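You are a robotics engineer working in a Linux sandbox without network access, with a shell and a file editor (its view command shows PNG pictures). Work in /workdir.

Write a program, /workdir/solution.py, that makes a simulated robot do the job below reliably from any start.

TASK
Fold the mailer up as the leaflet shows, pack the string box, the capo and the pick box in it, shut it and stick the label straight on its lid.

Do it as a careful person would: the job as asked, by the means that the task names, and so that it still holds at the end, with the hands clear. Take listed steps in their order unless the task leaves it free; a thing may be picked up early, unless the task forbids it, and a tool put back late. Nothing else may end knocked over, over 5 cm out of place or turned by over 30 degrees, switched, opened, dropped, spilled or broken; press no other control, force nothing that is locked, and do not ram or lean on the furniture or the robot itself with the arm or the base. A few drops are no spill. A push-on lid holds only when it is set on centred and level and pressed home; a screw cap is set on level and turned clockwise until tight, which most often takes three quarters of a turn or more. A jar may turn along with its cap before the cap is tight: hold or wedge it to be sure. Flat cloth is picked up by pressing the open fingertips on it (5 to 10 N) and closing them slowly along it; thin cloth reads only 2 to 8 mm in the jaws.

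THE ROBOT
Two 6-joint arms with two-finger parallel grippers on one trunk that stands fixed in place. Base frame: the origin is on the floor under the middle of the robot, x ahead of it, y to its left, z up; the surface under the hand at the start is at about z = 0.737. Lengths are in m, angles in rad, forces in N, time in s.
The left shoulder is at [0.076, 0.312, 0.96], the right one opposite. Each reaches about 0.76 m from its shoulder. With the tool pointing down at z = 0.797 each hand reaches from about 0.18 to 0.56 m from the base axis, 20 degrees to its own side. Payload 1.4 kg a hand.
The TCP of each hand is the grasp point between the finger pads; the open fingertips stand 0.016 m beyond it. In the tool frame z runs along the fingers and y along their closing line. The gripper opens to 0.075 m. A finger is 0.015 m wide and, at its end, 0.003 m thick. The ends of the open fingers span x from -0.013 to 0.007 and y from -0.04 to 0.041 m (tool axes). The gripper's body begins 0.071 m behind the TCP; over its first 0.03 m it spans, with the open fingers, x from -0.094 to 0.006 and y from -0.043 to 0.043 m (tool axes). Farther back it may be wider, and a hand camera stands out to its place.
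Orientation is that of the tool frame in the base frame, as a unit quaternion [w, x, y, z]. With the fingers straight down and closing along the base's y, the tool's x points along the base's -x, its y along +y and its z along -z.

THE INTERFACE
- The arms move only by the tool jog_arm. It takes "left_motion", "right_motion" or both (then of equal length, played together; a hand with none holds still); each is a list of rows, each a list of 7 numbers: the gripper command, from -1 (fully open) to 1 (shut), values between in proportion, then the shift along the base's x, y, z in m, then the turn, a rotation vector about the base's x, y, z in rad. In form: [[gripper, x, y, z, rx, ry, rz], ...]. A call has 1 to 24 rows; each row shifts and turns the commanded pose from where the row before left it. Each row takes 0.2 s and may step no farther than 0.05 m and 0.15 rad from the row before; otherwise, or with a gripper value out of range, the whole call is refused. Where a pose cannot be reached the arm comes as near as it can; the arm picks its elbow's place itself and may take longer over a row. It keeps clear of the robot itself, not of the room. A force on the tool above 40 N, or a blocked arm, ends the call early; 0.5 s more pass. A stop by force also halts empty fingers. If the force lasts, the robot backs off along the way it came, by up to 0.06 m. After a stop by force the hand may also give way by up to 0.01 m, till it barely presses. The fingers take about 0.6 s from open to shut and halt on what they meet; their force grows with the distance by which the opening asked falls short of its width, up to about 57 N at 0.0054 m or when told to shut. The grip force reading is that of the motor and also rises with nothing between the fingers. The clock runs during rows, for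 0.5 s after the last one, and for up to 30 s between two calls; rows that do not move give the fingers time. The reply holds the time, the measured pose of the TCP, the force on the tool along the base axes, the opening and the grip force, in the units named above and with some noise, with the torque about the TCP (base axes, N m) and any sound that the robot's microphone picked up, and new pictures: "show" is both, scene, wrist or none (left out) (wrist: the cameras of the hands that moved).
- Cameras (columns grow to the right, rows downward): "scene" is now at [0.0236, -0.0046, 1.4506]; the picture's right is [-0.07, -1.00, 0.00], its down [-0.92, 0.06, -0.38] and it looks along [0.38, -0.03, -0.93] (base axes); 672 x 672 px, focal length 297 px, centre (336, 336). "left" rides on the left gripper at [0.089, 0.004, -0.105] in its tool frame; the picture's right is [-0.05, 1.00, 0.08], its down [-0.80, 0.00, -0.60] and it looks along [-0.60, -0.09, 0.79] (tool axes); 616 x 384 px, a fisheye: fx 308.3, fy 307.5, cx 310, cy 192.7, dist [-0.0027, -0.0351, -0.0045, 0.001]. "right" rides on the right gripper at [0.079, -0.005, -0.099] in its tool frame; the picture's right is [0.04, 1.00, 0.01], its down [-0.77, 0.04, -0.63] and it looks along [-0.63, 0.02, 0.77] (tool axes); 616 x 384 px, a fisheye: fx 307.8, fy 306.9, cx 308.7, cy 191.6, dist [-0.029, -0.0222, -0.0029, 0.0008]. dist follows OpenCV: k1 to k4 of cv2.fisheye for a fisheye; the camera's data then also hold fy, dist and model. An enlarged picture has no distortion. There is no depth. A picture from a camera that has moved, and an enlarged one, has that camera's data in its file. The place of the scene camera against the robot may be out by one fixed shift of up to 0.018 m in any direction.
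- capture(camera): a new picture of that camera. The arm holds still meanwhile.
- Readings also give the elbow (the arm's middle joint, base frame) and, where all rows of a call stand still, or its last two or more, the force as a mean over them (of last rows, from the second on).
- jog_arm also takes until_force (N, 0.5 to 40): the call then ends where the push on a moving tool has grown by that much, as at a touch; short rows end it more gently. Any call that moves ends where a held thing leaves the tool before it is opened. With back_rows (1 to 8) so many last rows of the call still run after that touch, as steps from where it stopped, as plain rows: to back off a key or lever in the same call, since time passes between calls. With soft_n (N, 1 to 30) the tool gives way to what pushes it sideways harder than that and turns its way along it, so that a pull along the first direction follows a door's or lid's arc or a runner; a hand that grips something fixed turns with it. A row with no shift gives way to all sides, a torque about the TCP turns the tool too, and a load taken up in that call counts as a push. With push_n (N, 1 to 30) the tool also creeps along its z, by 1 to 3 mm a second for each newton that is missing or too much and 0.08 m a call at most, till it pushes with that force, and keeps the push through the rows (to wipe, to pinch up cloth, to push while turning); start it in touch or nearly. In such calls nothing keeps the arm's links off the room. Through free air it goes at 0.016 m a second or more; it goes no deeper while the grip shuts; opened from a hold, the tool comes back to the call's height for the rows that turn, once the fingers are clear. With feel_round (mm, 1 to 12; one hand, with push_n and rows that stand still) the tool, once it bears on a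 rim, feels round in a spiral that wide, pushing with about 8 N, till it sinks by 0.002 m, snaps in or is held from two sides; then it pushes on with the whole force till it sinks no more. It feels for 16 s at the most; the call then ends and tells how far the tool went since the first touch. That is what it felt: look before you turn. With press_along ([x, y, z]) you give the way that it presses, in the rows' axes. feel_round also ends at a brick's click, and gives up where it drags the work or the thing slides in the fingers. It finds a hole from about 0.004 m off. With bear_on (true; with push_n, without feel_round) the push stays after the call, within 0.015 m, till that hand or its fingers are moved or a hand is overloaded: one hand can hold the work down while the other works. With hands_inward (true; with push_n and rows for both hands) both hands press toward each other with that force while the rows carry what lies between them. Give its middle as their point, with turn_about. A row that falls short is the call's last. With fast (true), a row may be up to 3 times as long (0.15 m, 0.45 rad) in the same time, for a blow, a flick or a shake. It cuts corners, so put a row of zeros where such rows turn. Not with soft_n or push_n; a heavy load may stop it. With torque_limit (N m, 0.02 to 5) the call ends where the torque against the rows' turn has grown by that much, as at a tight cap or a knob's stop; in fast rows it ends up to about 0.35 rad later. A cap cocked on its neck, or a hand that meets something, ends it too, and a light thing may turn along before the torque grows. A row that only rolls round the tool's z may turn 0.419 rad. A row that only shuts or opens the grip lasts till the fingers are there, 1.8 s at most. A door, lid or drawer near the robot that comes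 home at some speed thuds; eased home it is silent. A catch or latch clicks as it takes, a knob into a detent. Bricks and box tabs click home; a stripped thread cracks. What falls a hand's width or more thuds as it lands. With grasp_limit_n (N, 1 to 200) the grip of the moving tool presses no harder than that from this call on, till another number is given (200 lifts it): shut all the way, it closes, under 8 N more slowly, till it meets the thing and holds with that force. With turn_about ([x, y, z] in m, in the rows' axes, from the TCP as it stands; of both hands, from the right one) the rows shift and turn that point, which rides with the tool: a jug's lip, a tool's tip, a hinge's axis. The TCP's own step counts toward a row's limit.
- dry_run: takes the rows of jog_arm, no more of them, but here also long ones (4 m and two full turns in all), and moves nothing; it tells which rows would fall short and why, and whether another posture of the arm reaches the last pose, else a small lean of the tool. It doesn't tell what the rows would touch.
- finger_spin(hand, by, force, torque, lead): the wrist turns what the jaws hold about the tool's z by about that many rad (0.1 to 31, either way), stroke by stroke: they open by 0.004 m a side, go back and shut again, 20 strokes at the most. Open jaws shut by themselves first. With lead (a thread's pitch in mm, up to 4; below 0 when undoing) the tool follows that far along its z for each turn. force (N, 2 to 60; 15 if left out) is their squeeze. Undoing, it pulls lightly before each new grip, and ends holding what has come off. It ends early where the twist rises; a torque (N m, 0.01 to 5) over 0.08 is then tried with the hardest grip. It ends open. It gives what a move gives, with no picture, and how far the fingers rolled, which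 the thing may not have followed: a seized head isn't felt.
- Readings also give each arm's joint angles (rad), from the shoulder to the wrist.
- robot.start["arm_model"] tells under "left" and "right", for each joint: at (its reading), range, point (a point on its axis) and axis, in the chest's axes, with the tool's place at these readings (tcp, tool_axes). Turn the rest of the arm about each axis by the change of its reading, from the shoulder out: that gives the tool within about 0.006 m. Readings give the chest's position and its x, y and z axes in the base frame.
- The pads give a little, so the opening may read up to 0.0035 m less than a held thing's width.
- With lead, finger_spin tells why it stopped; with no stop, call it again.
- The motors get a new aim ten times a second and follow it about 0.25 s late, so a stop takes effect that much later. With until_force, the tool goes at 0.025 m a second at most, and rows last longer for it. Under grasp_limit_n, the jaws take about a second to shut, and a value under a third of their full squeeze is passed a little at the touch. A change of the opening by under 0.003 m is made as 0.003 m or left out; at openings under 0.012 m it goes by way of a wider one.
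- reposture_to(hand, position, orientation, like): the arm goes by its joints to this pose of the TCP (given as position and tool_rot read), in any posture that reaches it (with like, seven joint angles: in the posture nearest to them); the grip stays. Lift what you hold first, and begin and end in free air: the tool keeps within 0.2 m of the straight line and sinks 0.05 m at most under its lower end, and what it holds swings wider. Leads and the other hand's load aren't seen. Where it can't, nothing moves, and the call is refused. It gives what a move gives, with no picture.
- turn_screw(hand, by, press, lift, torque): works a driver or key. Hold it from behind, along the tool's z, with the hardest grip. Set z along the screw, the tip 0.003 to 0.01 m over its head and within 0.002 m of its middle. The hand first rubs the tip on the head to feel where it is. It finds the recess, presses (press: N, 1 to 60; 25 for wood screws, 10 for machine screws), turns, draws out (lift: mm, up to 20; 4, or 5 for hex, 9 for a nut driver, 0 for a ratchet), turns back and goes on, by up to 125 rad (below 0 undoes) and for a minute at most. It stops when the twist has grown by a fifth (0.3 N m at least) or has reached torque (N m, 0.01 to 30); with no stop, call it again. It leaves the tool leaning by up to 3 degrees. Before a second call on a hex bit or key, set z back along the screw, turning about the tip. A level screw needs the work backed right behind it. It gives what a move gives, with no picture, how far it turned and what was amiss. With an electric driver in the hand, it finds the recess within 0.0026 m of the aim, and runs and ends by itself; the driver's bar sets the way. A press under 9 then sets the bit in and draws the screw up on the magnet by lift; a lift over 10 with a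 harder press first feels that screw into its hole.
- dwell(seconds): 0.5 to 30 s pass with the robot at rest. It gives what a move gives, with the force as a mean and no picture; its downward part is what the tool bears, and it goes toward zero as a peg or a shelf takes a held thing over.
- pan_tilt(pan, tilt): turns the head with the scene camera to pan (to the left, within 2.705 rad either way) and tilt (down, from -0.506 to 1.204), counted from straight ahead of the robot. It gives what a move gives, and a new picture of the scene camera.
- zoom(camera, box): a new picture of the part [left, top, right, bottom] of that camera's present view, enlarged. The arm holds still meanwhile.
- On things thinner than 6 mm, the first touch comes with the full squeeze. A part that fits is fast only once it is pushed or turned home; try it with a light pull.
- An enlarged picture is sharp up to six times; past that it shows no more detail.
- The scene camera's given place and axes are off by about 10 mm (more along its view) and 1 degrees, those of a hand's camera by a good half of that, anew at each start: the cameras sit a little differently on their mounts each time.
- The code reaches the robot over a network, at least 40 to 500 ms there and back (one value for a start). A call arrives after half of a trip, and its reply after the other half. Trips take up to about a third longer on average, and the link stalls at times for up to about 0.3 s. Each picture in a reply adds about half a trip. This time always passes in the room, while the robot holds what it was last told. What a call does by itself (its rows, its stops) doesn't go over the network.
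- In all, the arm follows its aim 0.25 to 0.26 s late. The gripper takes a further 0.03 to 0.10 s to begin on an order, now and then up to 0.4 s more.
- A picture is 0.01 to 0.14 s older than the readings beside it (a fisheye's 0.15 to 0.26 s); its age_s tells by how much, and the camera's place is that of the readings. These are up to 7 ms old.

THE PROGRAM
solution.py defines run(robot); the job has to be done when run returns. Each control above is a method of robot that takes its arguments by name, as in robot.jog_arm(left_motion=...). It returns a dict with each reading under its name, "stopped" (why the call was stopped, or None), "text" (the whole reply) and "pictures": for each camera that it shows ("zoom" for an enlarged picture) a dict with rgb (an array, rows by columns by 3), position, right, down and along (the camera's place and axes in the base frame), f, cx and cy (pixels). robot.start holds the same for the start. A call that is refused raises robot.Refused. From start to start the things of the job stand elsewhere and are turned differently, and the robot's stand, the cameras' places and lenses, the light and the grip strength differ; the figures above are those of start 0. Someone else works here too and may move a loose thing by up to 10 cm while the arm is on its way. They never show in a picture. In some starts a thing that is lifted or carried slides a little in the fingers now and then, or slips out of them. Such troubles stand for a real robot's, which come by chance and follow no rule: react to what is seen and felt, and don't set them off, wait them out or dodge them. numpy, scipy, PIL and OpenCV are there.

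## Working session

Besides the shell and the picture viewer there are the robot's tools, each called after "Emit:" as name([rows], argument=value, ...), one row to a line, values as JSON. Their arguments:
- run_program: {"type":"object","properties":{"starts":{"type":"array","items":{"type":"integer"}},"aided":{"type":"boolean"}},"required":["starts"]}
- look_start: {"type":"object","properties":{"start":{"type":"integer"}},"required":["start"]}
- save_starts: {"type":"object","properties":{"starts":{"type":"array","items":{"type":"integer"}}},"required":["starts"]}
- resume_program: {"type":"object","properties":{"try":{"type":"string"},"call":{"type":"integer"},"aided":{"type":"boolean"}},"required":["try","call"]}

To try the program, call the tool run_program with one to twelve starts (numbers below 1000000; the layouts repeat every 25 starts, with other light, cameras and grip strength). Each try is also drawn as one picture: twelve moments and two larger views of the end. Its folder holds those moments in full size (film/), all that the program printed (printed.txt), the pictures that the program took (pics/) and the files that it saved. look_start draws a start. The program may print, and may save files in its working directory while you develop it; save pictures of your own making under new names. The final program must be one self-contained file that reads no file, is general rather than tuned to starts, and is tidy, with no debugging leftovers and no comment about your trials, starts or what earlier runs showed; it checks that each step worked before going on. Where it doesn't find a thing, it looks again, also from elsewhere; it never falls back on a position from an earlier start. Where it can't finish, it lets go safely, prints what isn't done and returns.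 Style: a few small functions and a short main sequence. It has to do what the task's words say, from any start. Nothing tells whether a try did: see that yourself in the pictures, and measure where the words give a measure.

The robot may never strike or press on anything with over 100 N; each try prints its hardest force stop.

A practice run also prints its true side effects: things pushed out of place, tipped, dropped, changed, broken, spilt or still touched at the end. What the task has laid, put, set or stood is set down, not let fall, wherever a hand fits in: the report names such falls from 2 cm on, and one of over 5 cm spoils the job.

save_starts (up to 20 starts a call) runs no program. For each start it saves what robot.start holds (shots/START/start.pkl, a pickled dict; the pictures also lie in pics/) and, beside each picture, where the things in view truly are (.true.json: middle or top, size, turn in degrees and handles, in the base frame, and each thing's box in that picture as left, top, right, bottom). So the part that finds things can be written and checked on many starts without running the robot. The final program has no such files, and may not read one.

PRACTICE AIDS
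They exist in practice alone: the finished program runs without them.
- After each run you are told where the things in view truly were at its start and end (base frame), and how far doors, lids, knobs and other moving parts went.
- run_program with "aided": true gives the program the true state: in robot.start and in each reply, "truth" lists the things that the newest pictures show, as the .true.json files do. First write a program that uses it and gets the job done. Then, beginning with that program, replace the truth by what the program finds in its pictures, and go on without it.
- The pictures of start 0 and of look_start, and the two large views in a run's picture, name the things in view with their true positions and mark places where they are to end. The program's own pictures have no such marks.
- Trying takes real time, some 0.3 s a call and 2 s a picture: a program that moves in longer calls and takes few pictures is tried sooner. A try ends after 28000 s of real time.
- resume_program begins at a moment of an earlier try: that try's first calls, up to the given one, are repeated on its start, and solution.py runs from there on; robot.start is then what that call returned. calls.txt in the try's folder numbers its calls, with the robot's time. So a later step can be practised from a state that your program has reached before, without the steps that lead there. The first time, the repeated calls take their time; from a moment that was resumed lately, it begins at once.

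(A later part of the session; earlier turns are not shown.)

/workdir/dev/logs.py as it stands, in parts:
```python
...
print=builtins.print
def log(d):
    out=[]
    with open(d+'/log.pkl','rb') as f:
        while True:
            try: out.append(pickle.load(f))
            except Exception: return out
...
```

```bash
cd /workdir && cat src/a_geo.py && sed -n 1,315p src/g_hold.py
```

```text
import re
from contextlib import suppress
from functools import cached_property, partial
from itertools import product
from typing import NamedTuple

import cv2
import numpy as np
from scipy.ndimage import grey_erosion, map_coordinates
from scipy.spatial import cKDTree
from scipy.spatial.transform import Rotation

A = np.array
rad = np.radians
HANDS = LEFT, RIGHT = "left", "right"
SIDE = {LEFT: -1, RIGHT: 1}
OTHER = {LEFT: RIGHT, RIGHT: LEFT}
UP, LEVEL = A([0.0, 0.0, 1.0]), A([1.0, 1.0, 0.0])


class Trouble(Exception):
    """A step cannot be done or did not work."""


class Doubt(Trouble):
    """A thing may have been moved; nothing has been tried yet."""


# ---------------------------------------------------------------- geometry

def unit(v):
    v = A(v, float)
    return v / np.linalg.norm(v, axis=-1, keepdims=True)


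def short(value, wanted, scale):
    """A cost for falling short of what is wanted."""
    return (np.maximum(wanted - value, 0) / scale) ** 2


def rot(v):
    """Matrix of a rotation vector, or matrices of many."""
    v = A(v, float)
    return cv2.Rodrigues(v)[0] if v.ndim == 1 else Rotation.from_rotvec(v.reshape(-1, 3)).as_matrix().reshape(*v.shape, 3)


def rotvec(R):
    return cv2.Rodrigues(R)[0].ravel()


def motion(a, b):
    """The rigid motion (R, t) from one place (x, y, yaw) on the table to another."""
    R = rot(UP * (b - a))
    return R, (b - R @ a) * LEVEL


def frame(z, x=None, y=None):
    """Tool axes with the fingers along z and x (or else y) as near as may be to the way given."""
    z = unit(z)
    x = np.cross(y, z) if x is None else A(x, float)
    x = unit(x - z * (x @ z))
    return np.stack([x, np.cross(z, x), z], 1)


DOWN = frame([0, 0, -1], x=[-1, 0, 0])


def leaning(toward, tilt, roll):
    """Tool axes for a hand whose body leans by tilt toward a level direction, its camera rolled away from the robot."""
    return rot(np.cross(UP, unit(toward)) * rad(tilt)) @ rot(UP * rad(roll)) @ DOWN


LEANS = [(tilt, leaning([np.cos(toward), np.sin(toward), 0], tilt, roll)) for tilt in (0, 15, 30, 43, 55)
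         for toward in rad(np.arange(0, 360 if tilt else 1, 30)) for roll in range(-120, 121, 30)]
# ---------------------------------------------------------------- holding and moving the mailer

END = {LEFT: "L", RIGHT: "R"}
PLACES = A(list(product(np.arange(0.33, 0.52, 0.02), np.arange(-0.26, 0.27, 0.02), rad(np.arange(-130, -49, 8)))))
# Places (x, y, yaw) where the arms best reach the work.
FOR_WALLS, FOR_SIDES, FOR_LID = A([0.455, -0.02, -1.34]), A([0.445, 0, -1.57]), A([0.382, 0, -1.57])


class Hinge(NamedTuple):
    """Places and tool axes about a point of a crease (mm, degrees; at 0 its panel lies along flat)."""
    point: np.ndarray
    axis: np.ndarray
    flat: np.ndarray

    def along(self, angle):
        return rot(self.axis * rad(angle)) @ self.flat

    def at(self, radius, angle, ahead=0.0):
        return self.point + (self.along(angle) * radius + self.along(angle + 90) * ahead) / 1000

    def next(self, radius, angle):
        """The crease at the far edge of this one's panel."""
        return self._replace(point=self.at(radius, angle))

    def tool(self, angle, lean, camera):
        """The hand stands out at this angle, closes across the crease, leans along it and has its camera that way."""
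        return frame(-self.along(angle) - self.axis * np.tan(rad(lean)), x=self.axis * camera)

    def pushing(self, length, angle, R, gap, overlap=0, force=0.0):
        """The pose in which one finger's pad, reaching that far over the panel's far edge, holds it at this angle."""
        z, y = R[:, 2], R[:, 1] * np.sign(np.cross(R[:, 1], R[:, 2]) @ self.axis)
        inward = z / np.linalg.norm(np.cross(z, self.axis)) if z @ self.along(angle + 90) < 0 else -self.along(angle)
        return Pose(self.at(length, angle, -CARD / 2) + inward * overlap / 1000 + y * gap / 2, R, gap, force * self.along(angle + 90))

    def turned(self, pose, angle):
        R = rot(self.axis * rad(angle))
        return pose.carried(R, self.point - R @ self.point)


def crease(rig, name, place):
    """A panel's crease as it lies now, at this u or v of the pattern."""
    parent, (u, v), (a, b), _ = PANELS[name]
    R, t = rig.world.panels()[parent]
    return Hinge(t + R @ A([place if a else u, v if a else place, CARD / 2]) / 1000, R @ [a, b, 0], R @ [-b, a, 0])


def tilted(rig, toward, tilt, camera):
    """Tool axes for a hand that leans by tilt toward a way (u, v), with its camera toward a way (u, v)."""
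    return frame(-rig.way(*toward) * np.sin(rad(tilt)) - UP * np.cos(rad(tilt)), x=rig.way(*camera))


def pressing(p, R, force):
    """Touch first and only then bear down, so that nothing slides."""
    return [Pose(p + 0.018 * UP, R), Pose(p - 0.003 * UP, R), Pose(p, R, 0.0, -force * UP)]


def pin_options(rig, spots, force, height=CARD):
    """Ways for a hand to hold the mailer down at one of these spots (dislike, u, v)."""
    return [(dislike + (tilt / 35) ** 2, Way(hold=pressing(p, R, force)))
            for dislike, u, v in spots for p in [rig.at(u, v, height)] for tilt, R in LEANS]


def side_parts(hand):
    return [name + END[hand] for name in ("outer", "top", "inner", "fear", "bear")]


def gripping(grip, borne):
    return Way(hold=[grip.back(0.06, gap=0.04), grip.back(0.03, gap=0.04), grip.moved(gap=0.028), grip, borne])


def wall_grip_options(rig, hand, force):
    """Ways to grip a finished side wall and press it down, with a twist that keeps the mailer's far end on the table too."""
    s, options = SIDE[hand], []
    for place, lean, camera in product((-24, -10), (12, 20, 26), (s, -s)):
        outer = crease(rig, "outer" + END[hand], place)
        grip = Pose(outer.at(18, 90, 3.3), outer.tool(90, s * lean, camera))
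        borne = Pose(grip.p, rot(rig.way(0, -s) * force * 0.005) @ grip.R, 0.0, -force * UP)
        options.append((abs(lean - 20) / 8 + (place + 24) / 20 + (camera != s), gripping(grip, borne)))
    return options


def front_grip_options(rig, hand):
    front = crease(rig, "front", 28 * SIDE[hand])
    return [(4 + (lean / 20) ** 2, gripping(grip, grip.moved(force=-0.5 * UP))) for lean, camera in product(range(-30, 31, 15), (1, -1))
            for grip in [Pose(front.at(28, 90), front.tool(90, lean, camera))]]


def clamp_options(rig, hand):
    """Ways to bear on a finished side wall from outside, against the other hand."""
    s, options = SIDE[hand], []
    for tilt, R in LEANS:
        touch, out = Pose(rig.at(s * 104, 5, 22), R), rig.way(s, 0)
        if R[:, 2] @ out < -0.35:
            options.append((1 + (tilt / 35) ** 2, Way(hold=[touch.moved(out * 0.04 + UP * 0.05), touch.moved(out * 0.015), touch,
                                                             touch.moved(force=-5 * out - UP)])))
    return options


def take_hold(rig, ways):
    """Follow ways whose last two poses are the touch and the press."""
    rig.exits.update({h: way[-2::-1] for h, way in ways.items()})
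    rig.move({h: way[:-2] for h, way in ways.items()}, step=0.02, grasp_limit_n=200)
    held_up = [h for h in ways if np.linalg.norm(rig.miss(h)) > 0.015]
    if held_up:
        raise rig.snag(held_up)
    rig.settle(*ways, within=0.002)
    rig.move({h: way[-2:-1] for h, way in ways.items()}, step=0.008, wait=2)
    if any(way[0].gap and not 0.001 < rig.gap(h) < 0.016 for h, way in ways.items()):
        raise Trouble("the wall is not in the fingers")
    rig.move({h: way[-1:] for h, way in ways.items()}, step=0.01)


def draw_back(rig, hand):
    """Ease off and take a hand out of whatever it is in."""
    rig.trim[hand] = np.zeros(3)
    pose = Pose(*rig.pose(hand), min(rig.gap(hand) + 0.015, OPEN))
    options = [(dislike, [pose.back(far).moved(UP * high)])
               for dislike, far, high in ((30, 0, 0.005), (0, 0.06, 0.01), (2, 0.03, 0.04), (4, 0, 0.06), (15, 0.025, 0.005))]
    with suppress(Trouble):
        rig.move({hand: [pose] + options[rig.rate(hand, options, rig.world.card())[0].argmin()][1]}, step=0.012)


def let_go(rig):
    for _ in range(3):
        exits, rig.exits = rig.exits, {}
        with suppress(Trouble):
            if exits:
                rig.move({h: way[:1] for h, way in exits.items()}, step=0.015)
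                rig.trim.update({h: np.zeros(3) for h in exits})
                rig.move(exits, step=0.015)
            return rig.park()
        for hand in HANDS:
            draw_back(rig, hand)
    raise Trouble("the arms do not get clear")


def crowding(rig, places):
    """For each of these places, the cost of the mailer coming near other things or the robot, or its floor near the table's edge."""
    now = rig.world.place()
    middles = places * LEVEL + rig.at(0, 0) * UP
    edges = (rig.world.edges()[0][::3] - rig.at(0, 0)) @ rot(UP * (now - places)) + middles[:, None]
    room = np.minimum(rig.room(edges), edges[..., 0] - 0.12).min(1)
    return short(room, 0.025, 0.006) + short(room, 0.006, 0.0007) + short(-rig.table.distance(middles), 0.09, 0.02)


def next_stop(rig, goal):
    """A place on the least crowded way to a goal that takes only a small turn and shift."""
    now, cell = rig.world.place(), A([0.015, 0.015, 0.06])
    start = ((now - goal + np.pi) % (2 * np.pi) - np.pi) / cell
    corner = np.minimum(start, 0).round() - 6
    cells = np.stack(np.indices(np.abs(start).round().astype(int) + 13), -1) + corner
    toll = A([crowding(rig, now + (layer.reshape(-1, 3) - start) * cell) for layer in cells]).reshape(cells.shape[:3]) / 10
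    rest, lengths = np.where(cells.any(-1), 1e9, 0), np.linalg.norm(np.indices((3, 3, 3)) - 1, axis=0)
    for _ in range(80):
        rest = np.minimum(rest, grey_erosion(rest, structure=-lengths) + toll)
    hop = np.linalg.norm(cells - start, axis=-1)
    near = (hop < 9.3) & (rest <= max(rest.flat[hop.argmin()] - 3, 0))
    line = map_coordinates(toll, (np.linspace(start, cells[near], 10) - corner).T, order=1).mean(1)
    return now + (cells[near][(hop[near] * (0.5 + 0.7 * line) + rest[near]).argmin()] - start) * cell


def slide_options(rig, hand, motions):
    """Ways for a hand to press on a level panel on its own side and take that along. The fingers creep on card, so they go farther."""
    panels, middles, options = rig.world.panels(), A([turn @ rig.at(0, 0) + shift for turn, shift in motions]), []
    spots = [(0, "lid", 55, 152), (0, "lid", 55, 200)] if rig.world.angle("lid") > 80 else [
        (0, "floor", 55, 0), (0, "outer", 125, 0), (4, "inner", 186, 0), (0, "front", 70, -88), (0, "back", 70, 88), (0, "lid", 40, 150)]
    for (dislike, name, u, v), end in product(spots, HANDS):
        R, t = panels.get(name + END[end]) or panels[name]
        spot = t + R @ flat([(SIDE[end] * u, v)])[0] + UP * CARD / 2000
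        track = A([turn @ spot + shift for turn, shift in motions])
        track += 0.5 * (track - track[2]) - 0.25 * (middles - middles[2])
        aside, drag = -SIDE[hand] * (motions[2][0] @ (spot - rig.at(0, 0)))[1], 4 * unit(track[-1] - spot + 1e-9) - 10 * UP
        for tilt, R in LEANS[::2] if abs(R[2, 2]) > 0.99 and aside > 0 else []:
            options.append((dislike + 5 - aside / 0.04 + (tilt / 25) ** 2, Way(
                hold=pressing(track[0], R, 10), draw=[Pose(p, R, 0.0, drag) for p in track[1:]], leave=pressing(track[-1], R, 0)[1::-1])))
    card, (R, t) = rig.world.card(), motions[-1]
    costs = [rig.rate(hand, [(dislike, way[part]) for dislike, way in options], points)[0]
             for part, points in ((slice(3), card), (slice(-3, None), card @ R.T + t))]
    return [(cost, way) for cost, (_, way) in zip(np.max(costs, 0), options)]


def carry_options(rig, hand, grips, motions):
    """Ways for a hand to take the mailer along with one of these grips."""
    card = rig.world.card(side_parts(hand) + ["front"])
    costs = [rig.rate(hand, [(dislike, way.carried(R, t)) for dislike, way in grips], card @ R.T + t)[0] for R, t in motions]
    return [(cost, Way(hold=way, draw=[way[-1].carried(*m) for m in motions[1:]], leave=way.carried(*motions[-1])[-2::-1]))
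            for cost, (_, way) in zip(np.max(costs, 0), grips)]


def moving_plans(rig, motions):
    """The hands' options for taking the mailer over the table: between them, by a locked wall while it is open, or else under them."""
    locked = [h for h in HANDS if rig.world.angle("outer" + END[h]) > 80]
    if len(locked) == 2:
        yield {h: carry_options(rig, h, clamp_options(rig, h), motions) for h in HANDS}
    if locked and rig.world.angle("lid") < 80:
        for h in locked:
            yield {h: carry_options(rig, h, wall_grip_options(rig, h, 0.5) + front_grip_options(rig, h) * (len(locked) == 2), motions)}
    else:
        yield {h: slide_options(rig, h, motions) for h in HANDS}


def move_mailer(rig, goal):
    world = rig.world
    plans = moving_plans(rig, [motion(world.place(), place) for place in np.linspace(world.place(), goal, 5)])
    ways = rig.best(min(({h: (options, [-UP]) for h, options in plan.items()} for plan in plans), key=lambda plan: rig.weigh(plan)[0]))
    rig.travel({h: way[0] for h, way in ways.items()})
    check_mailer(rig)
    take_hold(rig, {h: way.hold for h, way in ways.items()})
    rig.exits = {}
    rig.move({h: way.draw for h, way in ways.items()}, step=0.008, turn=0.08)
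    with suppress(Trouble):
        rig.settle(*ways, within=0.004, most=0.025)
    world.x[world.PLACE], rig.exits = goal, {h: way.leave for h, way in ways.items()}
    let_go(rig)
    look(rig)


def better_place(rig, plan, wish, least):
    """The place for the mailer, if there is one, where the hands' plans cost least and less than this."""
    world, here, goal = rig.world, rig.world.x.copy(), None
    dislikes = place_dislikes(rig, wish)
    order = dislikes.copy()
    for _ in range(30):
        k = order.argmin()
        if order[k] >= least:
            break
        world.x[world.PLACE] = PLACES[k]
        cost = dislikes[k] + rig.weigh(plan(), least=least - dislikes[k])[0]
        least, goal = (cost, PLACES[k]) if cost < least else (least, goal)
        order += 6 * np.exp(-(((PLACES - PLACES[k]) / [0.03, 0.045, 0.2]) ** 2).sum(1))
        order[k] = np.inf
    world.x = here
    return goal


def make_room(rig, plan, wish):
    """The hands' ways for a step, after moving the mailer if they reach it much better elsewhere."""
    least, ways = rig.weigh(plan())
    for bother in (12, 25, 60):
        goal = better_place(rig, plan, wish, least - bother) if least > bother else None
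        if goal is None:
            break
        shift_mailer(rig, goal)
        least, ways = rig.weigh(plan())
    if not ways:
        raise Trouble("there is no room for the arms to do it")
    return ways


def place_dislikes(rig, wish):
    """How much worse than the best each place is: crowded, far from the wished one or with the feeder in the right hand's way."""
    beside = PLACES * LEVEL + rig.at(0, 0) * UP + rot(UP * PLACES) @ [0.17, 0.12, 0.04]
    dislikes = np.concatenate([crowding(rig, some) for some in np.array_split(PLACES, 10)])
    dislikes += ((np.abs(PLACES - wish) / [0.03, 0.018, 0.14]) ** [2, 1, 2]).sum(1)
    dislikes += short(rig.obstacles["feeder"].distance(beside), 0.11, 0.025)
    return dislikes - dislikes.min()


def shift_mailer(rig, goal):
    for _ in range(12):
        stop = next_stop(rig, goal)
        move_mailer(rig, stop)
        if np.allclose(np.sin(stop - goal), 0):
            return
    raise Trouble("the mailer does not turn")


def is_near(seen, thing):
    return seen and np.linalg.norm(seen.middle - thing.middle) < 0.012 and abs(seen.axes[:, 0] @ thing.axes[:, 1]) < 0.15


def make_sure(rig, seen, place):
    """Go on only if a thing is still seen in its place, or was found there again after the arms had hidden it."""
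    if not seen and not any(np.linalg.norm(place - doubt) < 0.006 for doubt in rig.doubts):
        rig.doubts.append(place)
        raise Doubt("it is not seen where it was")


def check_mailer(rig):
    """Look past the arms whether the mailer is still in its place."""
    world, before = rig.world, rig.world.x
    world.nudge(rig.close_view(rig.at(0, 50, 30), 0.27), world.SLIDES, (16, 8, 4, 2))
    moved, world.x = np.abs(world.x - before)[world.PLACE], before
    make_sure(rig, (moved < [0.007, 0.007, 0.05]).all(), rig.at(0, 0))


def set_to(rig, wish, hand, plans):
    """Bring a hand to the beginning of its work and let the other one hold the mailer. plans gives (options, card to avoid) for each."""
    world, other = rig.world, OTHER[hand]
    ways = make_room(rig, lambda: {h: (list(options), card) for h, (options, card) in zip((hand, other), plans())}, wish)
    planned = world.place()
    rig.travel({h: way[0] for h, way in ways.items()})
    check_mailer(rig)
    take_hold(rig, {other: ways[other].carried(*motion(planned, world.place()))})
    world.loosen(0.003, 1)
    world.see(rig.view(hand))
    return ways[hand].carried(*motion(planned, world.place()))


def persist(rig, what, step, is_done, tries=4):
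    """Take a step until it is seen to be done. Both are told how often it has been taken before."""
    rig.snags, rig.doubts, failures = {h: [] for h in HANDS}, [], 0
    while failures < tries and len(rig.doubts) < 12:
        try:
            step(failures)
        except Trouble as trouble:
            print(f"{what}: {trouble}")
            failures -= isinstance(trouble, Doubt)
            for hand in set(HANDS) - set(rig.exits):
                draw_back(rig, hand)
        let_go(rig)
        if is_done(max(failures, 0)):
            return
        failures += 1
    raise Trouble(f"{what} does not work")
```

```bash
cd /workdir && sed -n 120,290p dev/dbg.py; cat src/m_main.py; cat /tmp/t1.py; cat /tmp/w2.py
```

```text
def _(old,self,view,*a,**k):
    rig=RIG[0]
    if rig is not None and MOCK(rig) and not hasattr(rig,'offline'): return True
    p=self.place(); x0=self.x.copy(),self.P.copy(); r=old(self,view,*a,**k); d=self.place()-p
    if rig is not None and not MOCK(rig) and not LOOKING and rig.stage!='finding the things': record(rig,view.name,x0,None)
    if rig is None or MOCK(rig): return r
    overlay(rig,view,view.name[0])
    if not r or view.share<.7 or np.linalg.norm(d[:2])>.0025 or abs(d[2])>.02: print('   see',view.name,'%.2f'%view.share,'n',len(view.marks[0]),(d*[1000,1000,57.3]).round(1),box_error(rig))
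    return r
@wrap(None,'look')
def _(old,rig,*a):
    if MOCK(rig) and not hasattr(rig,'offline'): return
    x0=rig.world.x.copy(),rig.world.P.copy(); LOOKING.append(rig.n+1)
    try: old(rig,*a)
    finally:
        n=LOOKING.pop(); tell(rig,'look')
        if not MOCK(rig): record(rig,'zoom',x0,[{k:list(v) for k,v in c.items()} for c in a],n)
LOOKING=[]; CHEAT=False
def record(rig,name,x0,searches,n=None):
    with open('data.pkl','ab') as f: pickle.dump(dict(n=n or rig.n,name=name,x=x0[0],P=x0[1],searches=searches,stage=rig.stage,now={k:v for k,v in rig.now.items() if k not in('pictures','truth','text')},angles=angles(),box=TRUTH.get('mailer'),after=rig.world.x.copy(),locked=dict(rig.world.locked)),f)
FMAX={h:0 for h in HANDS}
@wrap(Rig,'move')
def _(old,self,ways,*a,**k):
    old(self,ways,*a,**k)
    for h in HANDS: FMAX[h]=max(FMAX[h],np.linalg.norm(self.now[h+'_wrist_force']))
    if k.get('wait',0)>=10 and not MOCK(self) and TRUTH: tell(self,' peak',False)
@wrap(None,'let_go')
def _(old,rig):
    if not MOCK(rig) and TRUTH: tell(rig,' done F%.0f/%.0f'%tuple(FMAX.values()),False)
    FMAX.update({h:0 for h in HANDS}); old(rig)
@wrap(None,'persist')
def _(old,rig,what,step,*a):
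    def st(n):
        mark(rig); print('-',what,n,'t=%.0f'%rig.now['t']); step(n)
    return old(rig,what,st,*a)
@wrap(None,'locate')
def _(old,rig,name,near):
    if MOCK(rig) and not hasattr(rig,'offline'): rig.park(); return rig.obstacles[name]
    b=old(rig,name,near); t=TRUTH.get(name)
    if t:
        e=(b.middle-t['centre'])*1000; dy=(np.degrees(np.arctan2(b.axes[1,0],b.axes[0,0]))-t['yaw']-90*(name=='label')+90)%180-90
        if np.linalg.norm(e)>4 or abs(dy)>2.5 or t['tilt']>2: print('  locate',name,'err',e,'%.1f'%dy,'tilt',t['tilt'])
    return b
_pose,_gap,_heard=Rig.pose,Rig.gap,Rig.heard
Rig.pose=lambda s,h: (s.goal[h].p.copy(),s.goal[h].R) if MOCK(s) else _pose(s,h)
Rig.gap=lambda s,h: max(s.goal[h].gap,.009 if any(f.name=='take_hold' for f in traceback.extract_stack()) else .04 if s.stage.startswith('pack') else .0022) if MOCK(s) else _gap(s,h)
Rig.heard=lambda s,n: 1 if MOCK(s) else _heard(s,n)
def true_block(t,turn=0): return Block(A(t['centre']),rot(UP*rad((t['yaw']+turn+90)%180-90)),A(t['size'])[[1,0,2] if turn else [0,1,2]]/2)
def mock_vision(rig):
    global find_item,find_label
    seen=[]; find_label=lambda view,*a: (seen.append(1) if view.name!="scene" else None) or (rig.obstacles["label"] if seen else None)
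    find_item=lambda name,*a: rig.obstacles[name]; World.search=lambda *a: 0
def mock_bearings(rig):
    T={t['name']:t for t in rig.robot.start['truth']}; m=T['mailer']; w=rig.world; rig.turn_head(0,1.15)
    w.x[w.BOX]=[*m['centre'][:2],m['centre'][2]-.0014,0,0,rad(m['yaw'])]; w.reset(slice(None),w.x,0); middle=rig.at(0,0)
    for n in ITEMS: rig.obstacles[n]=true_block(T[n])
    note_label(rig,true_block(T['label'],90))
    rig.obstacles['tray']=true_block(T['spares tray']) if 'spares tray' in T else Block(rig.obstacles['capo'].middle*LEVEL+middle*UP,frame(UP,x=rig.obstacles['pick box'].middle-rig.obstacles['string box'].middle),A([.143,.085,.005]))
    view=rig.head; yaws=np.arcsin(rig.obstacles['label'].axes[1,0])+rad(np.arange(-6,7,1.5))
    rig.table=find_border(view,-brownness(view.rgb),.8,middle-[.17,0,0],(.11,.01),yaws)
    rig.obstacles["leaflet"]=find_border(view,whiteness(view.rgb),.36,rig.table.middle,(.04,.08),yaws)
    mock_vision(rig)
    rig.park()
def drive(robot,last=None,first=None):
    rig=RIG[0]=restore(robot) if STATE else Rig(robot); todo=list(steps()); names=[n for n,_ in todo]
    todo=todo[names.index(first or getattr(rig,'stage',names[0])):]; t0=time.time(); ok='ok'
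    try:
        for name,step in todo:
            rig.stage=name; rig.n=getattr(rig,'n',0); mark(rig)
            (mock_bearings if MOCK(rig) and step is get_bearings else step)(rig)
            if step is get_bearings: tell(rig,'bearings'); print('  table',(rig.table.middle-rig.table.axes[:,0]*.5)*1000,'leaflet',(rig.obstacles['leaflet'].middle-rig.obstacles['leaflet'].axes[:,0]*.5)*1000)
            if MOCK(rig): mark(rig,name.replace(' ','_'))
            if last and last in name: break
    except Exception as e:
        ok='FAILED '+name+': '+repr(e); print('ERROR',ok,[(f.name,f.lineno) for f in traceback.extract_tb(e.__traceback__) if f.name not in('new','_','st')][1:])
    if not MOCK(rig): mark(rig)
    print('END',ok,'t=%.0f real %.0f cpu %.0f'%(rig.now['t'],time.time()-t0,time.process_time()),'MB',__import__('resource').getrusage(0).ru_maxrss//1024)
    return rig
@wrap(None,'prise')
def _(old,rig,hand,way):
    old(rig,hand,way)
    if not MOCK(rig): tell(rig,' prised',False)
@wrap(None,'pinch')
def _(old,rig,hand,*a):
    try: old(rig,hand,*a)
    except Trouble:
        show(rig,hand); rig.view(hand); tell(rig,' nopinch',False); raise
@wrap(None,'label_lid')
def _(old,rig):
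    def rep():
        if MOCK(rig): return
        v=rig.close_view(rig.at(0,0),.16); b=find_label(v,rig.at(0,0,LID_TOP)-UP*LABEL_HEIGHT,.13); t=TRUTH.get('label'); m=TRUTH.get('mailer')
        print('  label seen',b and (rig.local(b.middle),np.degrees(np.arcsin(b.axes[:,0]@rig.way(1,0))).round(1)),'true',t and ((A(t['centre'])-m['centre'])@rot(UP*rad(m['yaw']))*1000,round(t['yaw']-m['yaw'],1)))
    old(rig); rep()
def lidstate(rig,tag=''):
    a=angles(); print('   ',tag,' '.join(f'{k}={a[k]:.0f}' for k in('front','back','lid','tuck','wingL','wingR') if k in a),box_error(rig))
def watching(*names):
    def _w(self,hand,drift):
        a=angles(); show(self,hand,' '.join(f'{k}={a[k]:.0f}' for k in names if k in a))
    Rig.watch=_w
@wrap(None,'better_place')
def _(old,rig,plan,wish,least):
    c=COST[0]; g=old(rig,plan,wish,least)
    if g is not None: print('  here %.0f'%c,'-> goal (%.2f %.2f %.0f)'%(*g[:2],np.degrees(g[2])),'dislike %.0f'%place_dislikes(rig,wish)[np.abs(PLACES-g).sum(1).argmin()])
    return g
@wrap(Rig,'call')
def _(old,self,control,**k):
    r=old(self,control,**k)
    if not MOCK(self):
        fs=[f.name+':%d'%f.lineno for f in traceback.extract_stack() if f.name not in('new','_','st','call','move','push','<lambda>')]
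        with open('log.pkl','ab') as f: pickle.dump(dict(n=self.n,control=control,by=fs[-2:],now={k:v for k,v in r.items() if k!='pictures'},goal={h:tuple(g) for h,g in self.goal.items()},trim=dict(self.trim),pose={h:self.world.true_pose(h,self.joints(h),*read_pose(r,h)) for h in HANDS},x=self.world.x.copy()),f)
    return r
@wrap(None,'shows_in_slot')
def _(old,rig,name,view):
    if MOCK(rig): return np.abs(rig.local(rig.obstacles[name].middle)[:2]).max()<70
    r=old(rig,name,view); t=TRUTH.get(name); m=TRUTH.get('mailer')
    if t and m:
        l=(A(t['centre'])-m['centre'])@rot(UP*rad(m['yaw']))*1000
        if r or np.abs(l[:2]).max()<100: print('  slot',r,l.round(),'yaw %.0f'%((t['yaw']-m['yaw'])%180),'tilt',t['tilt'])
    return r
@wrap(None,'pick_up')
def _(old,rig,name,hand,way):
    t=rig.obstacles[name]; print('  pick',name,hand[0],'off %.0f gap %.0f'%(np.linalg.norm((way.take[0].p-t.middle)[:2])*1000,way.take[0].gap*1000),describe(rig,way.take[0])); return old(rig,name,hand,way)
@wrap(None,'is_flush')
def _(old,rig):
    if MOCK(rig): return rig.world.angle('lid')>80
    r=old(rig); print('  flush',r,'lid',angles().get('lid'),'~%.0f'%rig.world.angle('lid')); return r
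# ---------------------------------------------------------------- the job

def square_up(rig, wish, within):
    """Bring the mailer, if need be, this near (x, y, yaw) to the best place for what comes next."""
    goal = PLACES[place_dislikes(rig, wish).argmin()]

    def is_square(tries):
        look(rig)
        return (np.cos(rig.world.place() - goal) > np.cos(A(within) * (1 + tries / 2))).all()
    if not is_square(0):
        persist(rig, "squaring the mailer up", lambda _: shift_mailer(rig, goal), is_square)


def steps():
    yield "finding the things", get_bearings
    yield "turning the blank", partial(square_up, wish=FOR_WALLS, within=(1, 1, 0.52))
    yield "lifting the back wall", partial(raise_wall, wall="back", least=44)
    for wall in FORE:
        yield f"raising the {wall} wall", partial(raise_wall, wall=wall, least=83)
    yield "squaring the mailer up", partial(square_up, wish=FOR_SIDES, within=(0.025, 0.035, 0.11))
    for wall in FORE:
        yield f"keeping the {wall} wall up", partial(raise_wall, wall=wall, least=77)
    for hand, wall in product(HANDS, FORE):
        yield f"folding the {hand} {wall} ear in", partial(fold_ear, hand=hand, wall=wall)
    for hand in HANDS:
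        yield f"folding the {hand} side wall", partial(fold_side, hand=hand)
    yield "packing the string box, the capo and the pick box", pack
    yield "squaring the mailer up again", partial(square_up, wish=FOR_LID, within=(0.06, 0.06, 0.25))
    yield "folding the lid's flaps", fold_flaps
    yield "shutting the lid", shut_lid
    yield "sticking the label on", label_lid
    yield "keeping the lid shut", shut_lid


def run(robot):
    rig, to_do = Rig(robot), list(steps())
    try:
        while to_do:
            to_do[0][1](rig)
            del to_do[0]
    except (Trouble, robot.Refused) as trouble:
        with suppress(Trouble, robot.Refused):
            let_go(rig)
        print(f"Stopped: {trouble}. Not done: {', '.join(what for what, _ in to_do)}.")
exec(open('/workdir/dev/logs.py').read())
new=find_item
s=open('/workdir/old/src_130/f_find.py').read(); exec(s[s.index('def find_item'):s.index('def locate')].replace('NAME_FIELD','NAME_FIELD[:2]')); old=find_item
import collections; C=collections.Counter()
for d in sorted(sum((glob.glob(f'/workdir/runs/{a}*') for a in sys.argv[1:]),[])):
    if not os.path.exists(d+'/log.pkl'): continue
    run=d[14:]; TT={}; marks=sorted(int(f.split('_')[-1][:-4]) for f in glob.glob(d+'/mark_*')); rig=load(run,marks[1]); k=0
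    for r in log(d):
        t=r['now'].get('truth') or []; t=t['things'] if isinstance(t,dict) else t
        for x in t: TT[x['name']]=x
        by=[b.split(':')[0] for b in r['by']]
        if r['control'] not in('zoom',): continue
        who=[b for b in by if b in('locate','_locate')]
        if not (who or 'all_are_in' in by and 'look' in by) or r['n']<200: continue
        k+=1
        if k%3!=1 and '136' not in run: continue
        rig.now.update(r['now']); rig.world.x=r['x'].copy()
        v=rig.world.aim(picture(rig,run,picname(run,r['n']))); table=rig.at(0,0)*UP
        ray=v.R@[*((A(v.rgb.shape[1::-1])/2-v.centre)/v.f),1]; c=v.p+ray*(table[2]-v.p[2])/ray[2]
        for n in ITEMS:
            T=A(TT[n]['centre'])
            F=[old(n,v,c,.27),new(n,v,c,.27),new(n,v,c,.27,True)]
            res=tuple('none' if f is None else 'ok' if np.linalg.norm((f.middle-T)[:2])<.015 else 'WRONG' for f in F)
            if F[0] and F[1] and np.abs(F[0].middle-F[1].middle).max()>2e-4: print('differs',run,r['n'],n)
            C[(n,*res)]+=1
            if 'WRONG' in res or '136' in run and res[1]!=res[2]: print(run,r['n'],n,res,np.round((F[2].middle-T)*1000),np.degrees(np.arctan2(F[2].axes[1,0],F[2].axes[0,0])).round(),TT[n]['yaw'])
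for k in sorted(C): print(k,C[k])
exec(open('/workdir/dev/logs.py').read())
import time
for n in map(int,sys.argv[1:]):
    rig=mockrig(n); w=rig.world; t0=time.time()
    w.fix(front=89,back=90,lid=90,tuck=90,wingL=90,wingR=90,**{k+e:a for k,a in dict(outer=90,top=84,inner=96,fear=90,bear=90).items() for e in 'LR'})
    for k in ITEMS: del rig.obstacles[k]
    w.x[w.PLACE]=PLACES[place_dislikes(rig,FOR_LID).argmin()]
    print('==',n,w.place().round(2).tolist())
    try: stick_label(rig); let_go(rig)
    except Trouble as e: print('FAIL',e)
    print('  time %.0f'%(time.time()-t0))
```

```bash
cd /workdir && cat dev/logs.py; cat /tmp/v2.py; cat /tmp/q.py; ls runs | tail -15
```

```text
exec(open('/workdir/dev/off.py').read())
print=builtins.print
def log(d):
    out=[]
    with open(d+'/log.pkl','rb') as f:
        while True:
            try: out.append(pickle.load(f))
            except Exception: return out
def ang(r):
    T=r['now'].get('truth') or []; T=T['things'] if isinstance(T,dict) else T
    return {SHORT[k['name'][7:]]:k['now'] for k in T if k['name'].startswith('mailer') and 'now' in k}
def at_call(run,n):
    d=rundir(run); rig=load(run,max(m for m in (int(f.split('_')[-1][:-4]) for f in glob.glob(d+'/mark_*')) if m<=n)); r=[r for r in log(d) if r['n']==n][0]
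    rig.now.update(r['now']); rig.world.x=r['x'].copy(); rig.goal={h:Pose(*g) for h,g in r['goal'].items()}; return rig,r
def nearest(rig,h):
    p,R=_pose(rig,h); out=[]
    for name,(Q,t) in rig.world.panels().items():
        X=(PANEL_POINTS[name]@Q.T+t-p)@R
        d=[np.linalg.norm(np.maximum(np.maximum(b.min(0)-X,X-b.max(0)),0),axis=1).min() for b in hand_blocks(rig.gap(h))]
        if min(d)<.012: out.append('%s %.0f/b%d'%(name,min(d)*1000,np.argmin(d)))
    c=rig.arms[h].balls(rig.arms[h].inverse(p,R)[None],A([rig.gap(h)]))[0]
    for name,b in rig.obstacles.items():
        D=b.distance(c)-RADII
        if D.min()<.02: out.append('%s %.0f/%d'%(name,D.min()*1000,D.argmin()))
    return describe(rig,Pose(p,R))+' '+' '.join(out)
exec(open('/workdir/dev/logs.py').read())
ims=[]
for a in sys.argv[1:]:
    run,n=a.split(':'); f=glob.glob(f'{rundir(run)}/pics/{picname(run,int(n))}*.png')[0]
    im=cv2.imread(f); im=cv2.resize(im,(im.shape[1]*480//im.shape[0],480),interpolation=cv2.INTER_AREA); cv2.putText(im,a,(5,20),0,.6,(0,255,255),1); ims.append(im)
cv2.imwrite('/tmp/a.png',np.hstack(ims))
exec(open('/workdir/dev/logs.py').read())
import os
np.set_printoptions(precision=3,suppress=True,linewidth=200)
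tot=0
for d in sorted(glob.glob('runs/131_start*')):
    if not os.path.exists(d+'/trace.txt'): continue
    s=open(d+'/trace.txt').read()
    if 'pick string' not in s and 'pick capo' not in s: continue
    tot+=1
    L=log(d)
    for i,r in enumerate(L):
        if 'left the tool' in (r['now'].get('stopped') or '') and r['control']=='jog_arm' and any(b.startswith(('put_one_in','pick_up')) for b in r['by']):
            h='left' if 'left hand' in r['now']['stopped'] else 'right'
            out=''
            for r2 in L[i+1:i+16]:
                T=r2['now'].get('truth') or []; T=T['things'] if isinstance(T,dict) else T
                if r2['control']=='zoom': out=[{k:v for k,v in t.items() if k not in('box','picture','boxes','in_picture')} for t in T if t['name'].split()[0] in('string','capo','pick')] or out
            print(d,r['n'],r['by'],r['pose'][h][0]); 
            for o in out: print('    ',str(o)[:200])
print(tot)
130_start144
130_start147
130_start149
131_start125
131_start126
131_start128
131_start130
131_start131
131_start132
131_start134
131_start135
131_start136
131_start137
131_start138
131_start139
```

```bash
cd /workdir && python3 /tmp/q.py 2>&1 | tail -20; ./tr 131_start131 540 640 | head -40; ./tr 131_start135 470 560 | head -30; python3 /tmp/v2.py 131_start135:505
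```

```text
runs/131_start126 597 ['put_one_in:1985', 'travel:961'] [0.504 0.286 0.96 ]
     {'name': 'string box', 'centre': [0.449, -0.061, 0.751], 'size': [0.092, 0.045, 0.02], 'yaw': 171.0, 'tilt': 0, 'foot_top_z': [0.742, 0.761]}
     {'name': 'capo', 'centre': [0.549, 0.316, 0.749], 'size': [0.068, 0.039, 0.022], 'yaw': -137.0, 'tilt': 0, 'foot_top_z': [0.738, 0.76]}
     {'name': 'pick box', 'centre': [0.627, 0.438, 0.753], 'size': [0.056, 0.039, 0.019], 'yaw': -5.0, 'tilt': 0, 'foot_top_z': [0.743, 0.762]}
runs/131_start131 580 ['put_one_in:1985', 'travel:961'] [ 0.43  -0.002  0.831]
     {'name': 'string box', 'centre': [0.432, -0.054, 0.755], 'size': [0.085, 0.042, 0.019], 'yaw': -176.0, 'tilt': 0, 'foot_top_z': [0.746, 0.765]}
     {'name': 'capo', 'centre': [0.411, 0.01, 0.757], 'size': [0.067, 0.038, 0.023], 'yaw': -173.0, 'tilt': 0, 'foot_top_z': [0.746, 0.769]}
     {'name': 'pick box', 'centre': [0.702, 0.229, 0.758], 'size': [0.053, 0.037, 0.021], 'yaw': 150.0, 'tilt': 0, 'foot_top_z': [0.748, 0.769]}
runs/131_start135 489 ['put_one_in:1985', 'travel:961'] [0.438 0.163 1.027]
     {'name': 'string box', 'centre': [0.454, -0.09, 0.76], 'size': [0.087, 0.043, 0.02], 'yaw': 176.0, 'tilt': 0, 'foot_top_z': [0.75, 0.77]}
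     {'name': 'capo', 'centre': [0.494, 0.131, 0.769], 'size': [0.075, 0.043, 0.022], 'yaw': 133.0, 'tilt': 90, 'foot_top_z': [0.747, 0.79]}
     {'name': 'pick box', 'centre': [0.623, 0.269, 0.763], 'size': [0.056, 0.039, 0.021], 'yaw': 81.0, 'tilt': 0, 'foot_top_z': [0.752, 0.773]}
12
540 done F5/2 
546 - packing 1
546 pick string box l off 0 gap 68 [-206 151 11] t35@-18 c@-18
564 done F3/1 
567 slot True [51. 7. 11.] yaw 89 tilt 0
569 - packing 2
569 pick capo l off 0 gap 65 [-228 216 11] t37@-32 c@-3
580 ! stopped in row 23 (left hand): the held thing left the tool; the commanded pose is now the ['heard: thud']
584 packing: the fingers are empty
586 done F3/3 
591 slot True [-14. -9. 13.] yaw 92 tilt 0
592 - packing 3
592 pick pick box l off 0 gap 62 [-208 299 11] t37@-106 c@-134
608 done F3/2 err [ 0 4 -1] 
611 slot True [-60. 5. 12.] yaw 89 tilt 0
612 - lid's right wing 0
623 peak err [-5 1 -2] tuck=-11 wingR=146
624 done F10/3 err [-3 0 -1] back=90 tuck=-1 wingR=84
628 - lid's left wing 0
628 plan 12 1s l[-148 61 176] t40@-179 c@-180 | r[48 94 89] t52@1 c@-89
640 peak err [-10 -7 7] TILT 2 tuck=-8 wingL=144
472 done F3/2 
475 slot True [52. 4. 11.] yaw 89 tilt 0
477 - packing 1
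477 pick capo l off 0 gap 69 [-327 77 11] t35@-5 c@-5
489 ! stopped in row 12 (left hand): the held thing left the tool; the commanded pose is now the ['heard: thud']
495 packing: the fingers are empty
497 done F3/1 
526 END FAILED packing the string box, the capo and the pick box: Trouble('the capo is not to be seen') t=1164 real 2217 cpu 272 MB 281
```

View /tmp/a.png

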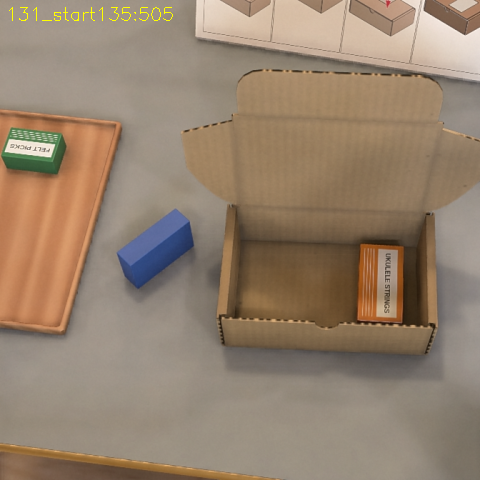

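```bash
cd /workdir && cat > /tmp/q2.py <<'E'
exec(open('/workdir/dev/logs.py').read())
import os
np.set_printoptions(precision=3,suppress=True,linewidth=200)
tot=0
for d in sorted(glob.glob('runs/1[0-3]*_start*')):
    if not os.path.exists(d+'/trace.txt') or not os.path.exists(d+'/log.pkl'): continue
    s=open(d+'/trace.txt').read()
    if 'pick string' not in s and 'pick capo' not in s: continue
    tot+=1
    if 'left the tool' not in s: continue
    picks=[(int(l.split()[0]),l) for l in s.splitlines() if ' pick ' in l and l.split()[0].isdigit()]
    L=log(d)
    for i,r in enumerate(L):
        if 'left the tool' in (r['now'].get('stopped') or '') and r['control']=='jog_arm' and any(b.startswith(('put_one_in','pick_up','travel')) for b in r['by']):
            h='left' if 'left hand' in r['now']['stopped'] else 'right'
            p=[l for n,l in picks if n<=r['n']]
            print(d[5:],r['n'],r['by'],r['pose'][h][0],p[-1][:30] if p else '', [ (round(q['now']['t']-r['now']['t'],1), q['now'][h+'_finger_gap'],q['now'][h+'_finger_force']) for q in L[i-3:i+1]], r['now']['stopped'][:20])
print(tot)
E
python3 /tmp/q2.py
```

```text
120_start66 552 ['put_one_in:1932', 'travel:942'] [0.449 0.279 0.945] 541   pick capo l off 0 gap 66 [(-8.7, 0.0667, 0.1), (-4.6, 0.0389, 11.9), (-2.7, 0.0389, 11.7), (0.0, 0.022, 0.0)] stopped in row 8 (le
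120_start73 603 ['put_one_in:1932', 'travel:942'] [0.417 0.162 0.901] 594   pick string box l off 0  [(-7.7, 0.0655, 0.0), (-3.7, 0.0394, 13.4), (-1.9, 0.0394, 13.0), (0.0, 0.0238, 0.0)] stopped in row 5 (le
121_start61 503 ['put_one_in:1958', 'travel:963'] [0.565 0.122 1.037] 491   pick pick box l off 0 ga [(-9.4, 0.0626, 0.1), (-5.6, 0.04, 10.2), (-3.9, 0.04, 10.3), (0.0, 0.0072, 0.1)] stopped in row 10 (l
121_start90 510 ['put_one_in:1958', 'travel:963'] [0.468 0.36  0.855] 501   pick capo l off 0 gap 68 [(-6.6, 0.0695, 0.1), (-2.5, 0.0414, 11.0), (-0.9, 0.0418, 0.0), (0.0, 0.0277, 0.0)] stopped in row 1 (le
124_start106 521 ['put_one_in:1961', 'travel:966'] [0.433 0.24  1.034] 511   pick string box l off 0  [(-8.6, 0.0666, 0.1), (-4.8, 0.041, 12.1), (-3.2, 0.041, 12.0), (0.0, 0.0086, 0.0)] stopped in row 7 (le
124_start122 655 ['put_one_in:1959', 'pick_up:1946'] [0.531 0.653 0.834] 647   pick capo l off 0 gap 69 [(-8.1, 0.069, 0.1), (-6.9, 0.069, 0.0), (-3.1, 0.0452, 13.6), (0.0, 0.0177, 0.0)] stopped in row 5 (le
124_start122 674 ['put_one_in:1959', 'pick_up:1946'] [0.527 0.651 0.832] 665   pick capo l off 0 gap 69 [(-8.1, 0.0687, 0.1), (-7.0, 0.0687, 0.4), (-3.2, 0.0456, 9.5), (0.0, 0.0156, 0.0)] stopped in row 5 (le
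126_start108 680 ['put_one_in:1982', 'pick_up:1969'] [0.411 0.295 0.834] 672   pick capo l off 0 gap 63 [(-7.7, 0.0619, 0.1), (-6.7, 0.0619, 0.2), (-3.0, 0.0367, 9.4), (0.0, 0.0066, 0.0)] stopped in row 5 (le
126_start108 718 ['put_one_in:1984', 'travel:969'] [0.43  0.238 0.897] 707   pick pick box l off 0 ga [(-8.0, 0.0626, 0.0), (-4.1, 0.036, 13.7), (-2.5, 0.036, 13.3), (0.0, 0.015, 0.0)] stopped in row 6 (le
126_start121 516 ['put_one_in:1982', 'pick_up:1969'] [0.568 0.385 0.831] 508   pick capo l off 0 gap 65 [(-8.2, 0.0663, 0.0), (-7.2, 0.0663, 0.2), (-3.3, 0.0393, 12.2), (0.0, 0.005, 0.0)] stopped in row 5 (le
130_start133 712 ['put_one_in:1980', 'travel:960'] [0.362 0.239 0.87 ] 703   pick capo l off 0 gap 63 [(-7.8, 0.063, 0.2), (-4.0, 0.0365, 11.3), (-2.3, 0.0365, 11.0), (0.0, 0.0165, 0.4)] stopped in row 6 (le
130_start136 499 ['put_one_in:1980', 'travel:960'] [0.383 0.107 0.992] 487   pick string box l off 0  [(-8.4, 0.0687, 0.1), (-4.6, 0.042, 9.1), (-3.0, 0.042, 8.8), (0.0, 0.0287, 0.1)] stopped in row 11 (l
131_start126 597 ['put_one_in:1985', 'travel:961'] [0.504 0.286 0.96 ] 589   pick capo l off 0 gap 66 [(-9.6, 0.0659, 0.1), (-5.4, 0.0386, 11.8), (-3.7, 0.0386, 11.5), (0.0, 0.005, 0.1)] stopped in row 9 (le
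131_start131 580 ['put_one_in:1985', 'travel:961'] [ 0.43  -0.002  0.831] 569   pick capo l off 0 gap 65 [(-11.0, 0.0661, 0.0), (-7.3, 0.0417, 10.5), (-5.7, 0.0417, 10.1), (0.0, 0.0277, 0.1)] stopped in row 23 (l
131_start135 489 ['put_one_in:1985', 'travel:961'] [0.438 0.163 1.027] 477   pick capo l off 0 gap 69 [(-10.5, 0.069, 0.0), (-6.3, 0.0426, 11.2), (-4.4, 0.0426, 11.2), (0.0, 0.0126, 0.0)] stopped in row 12 (l
67
```

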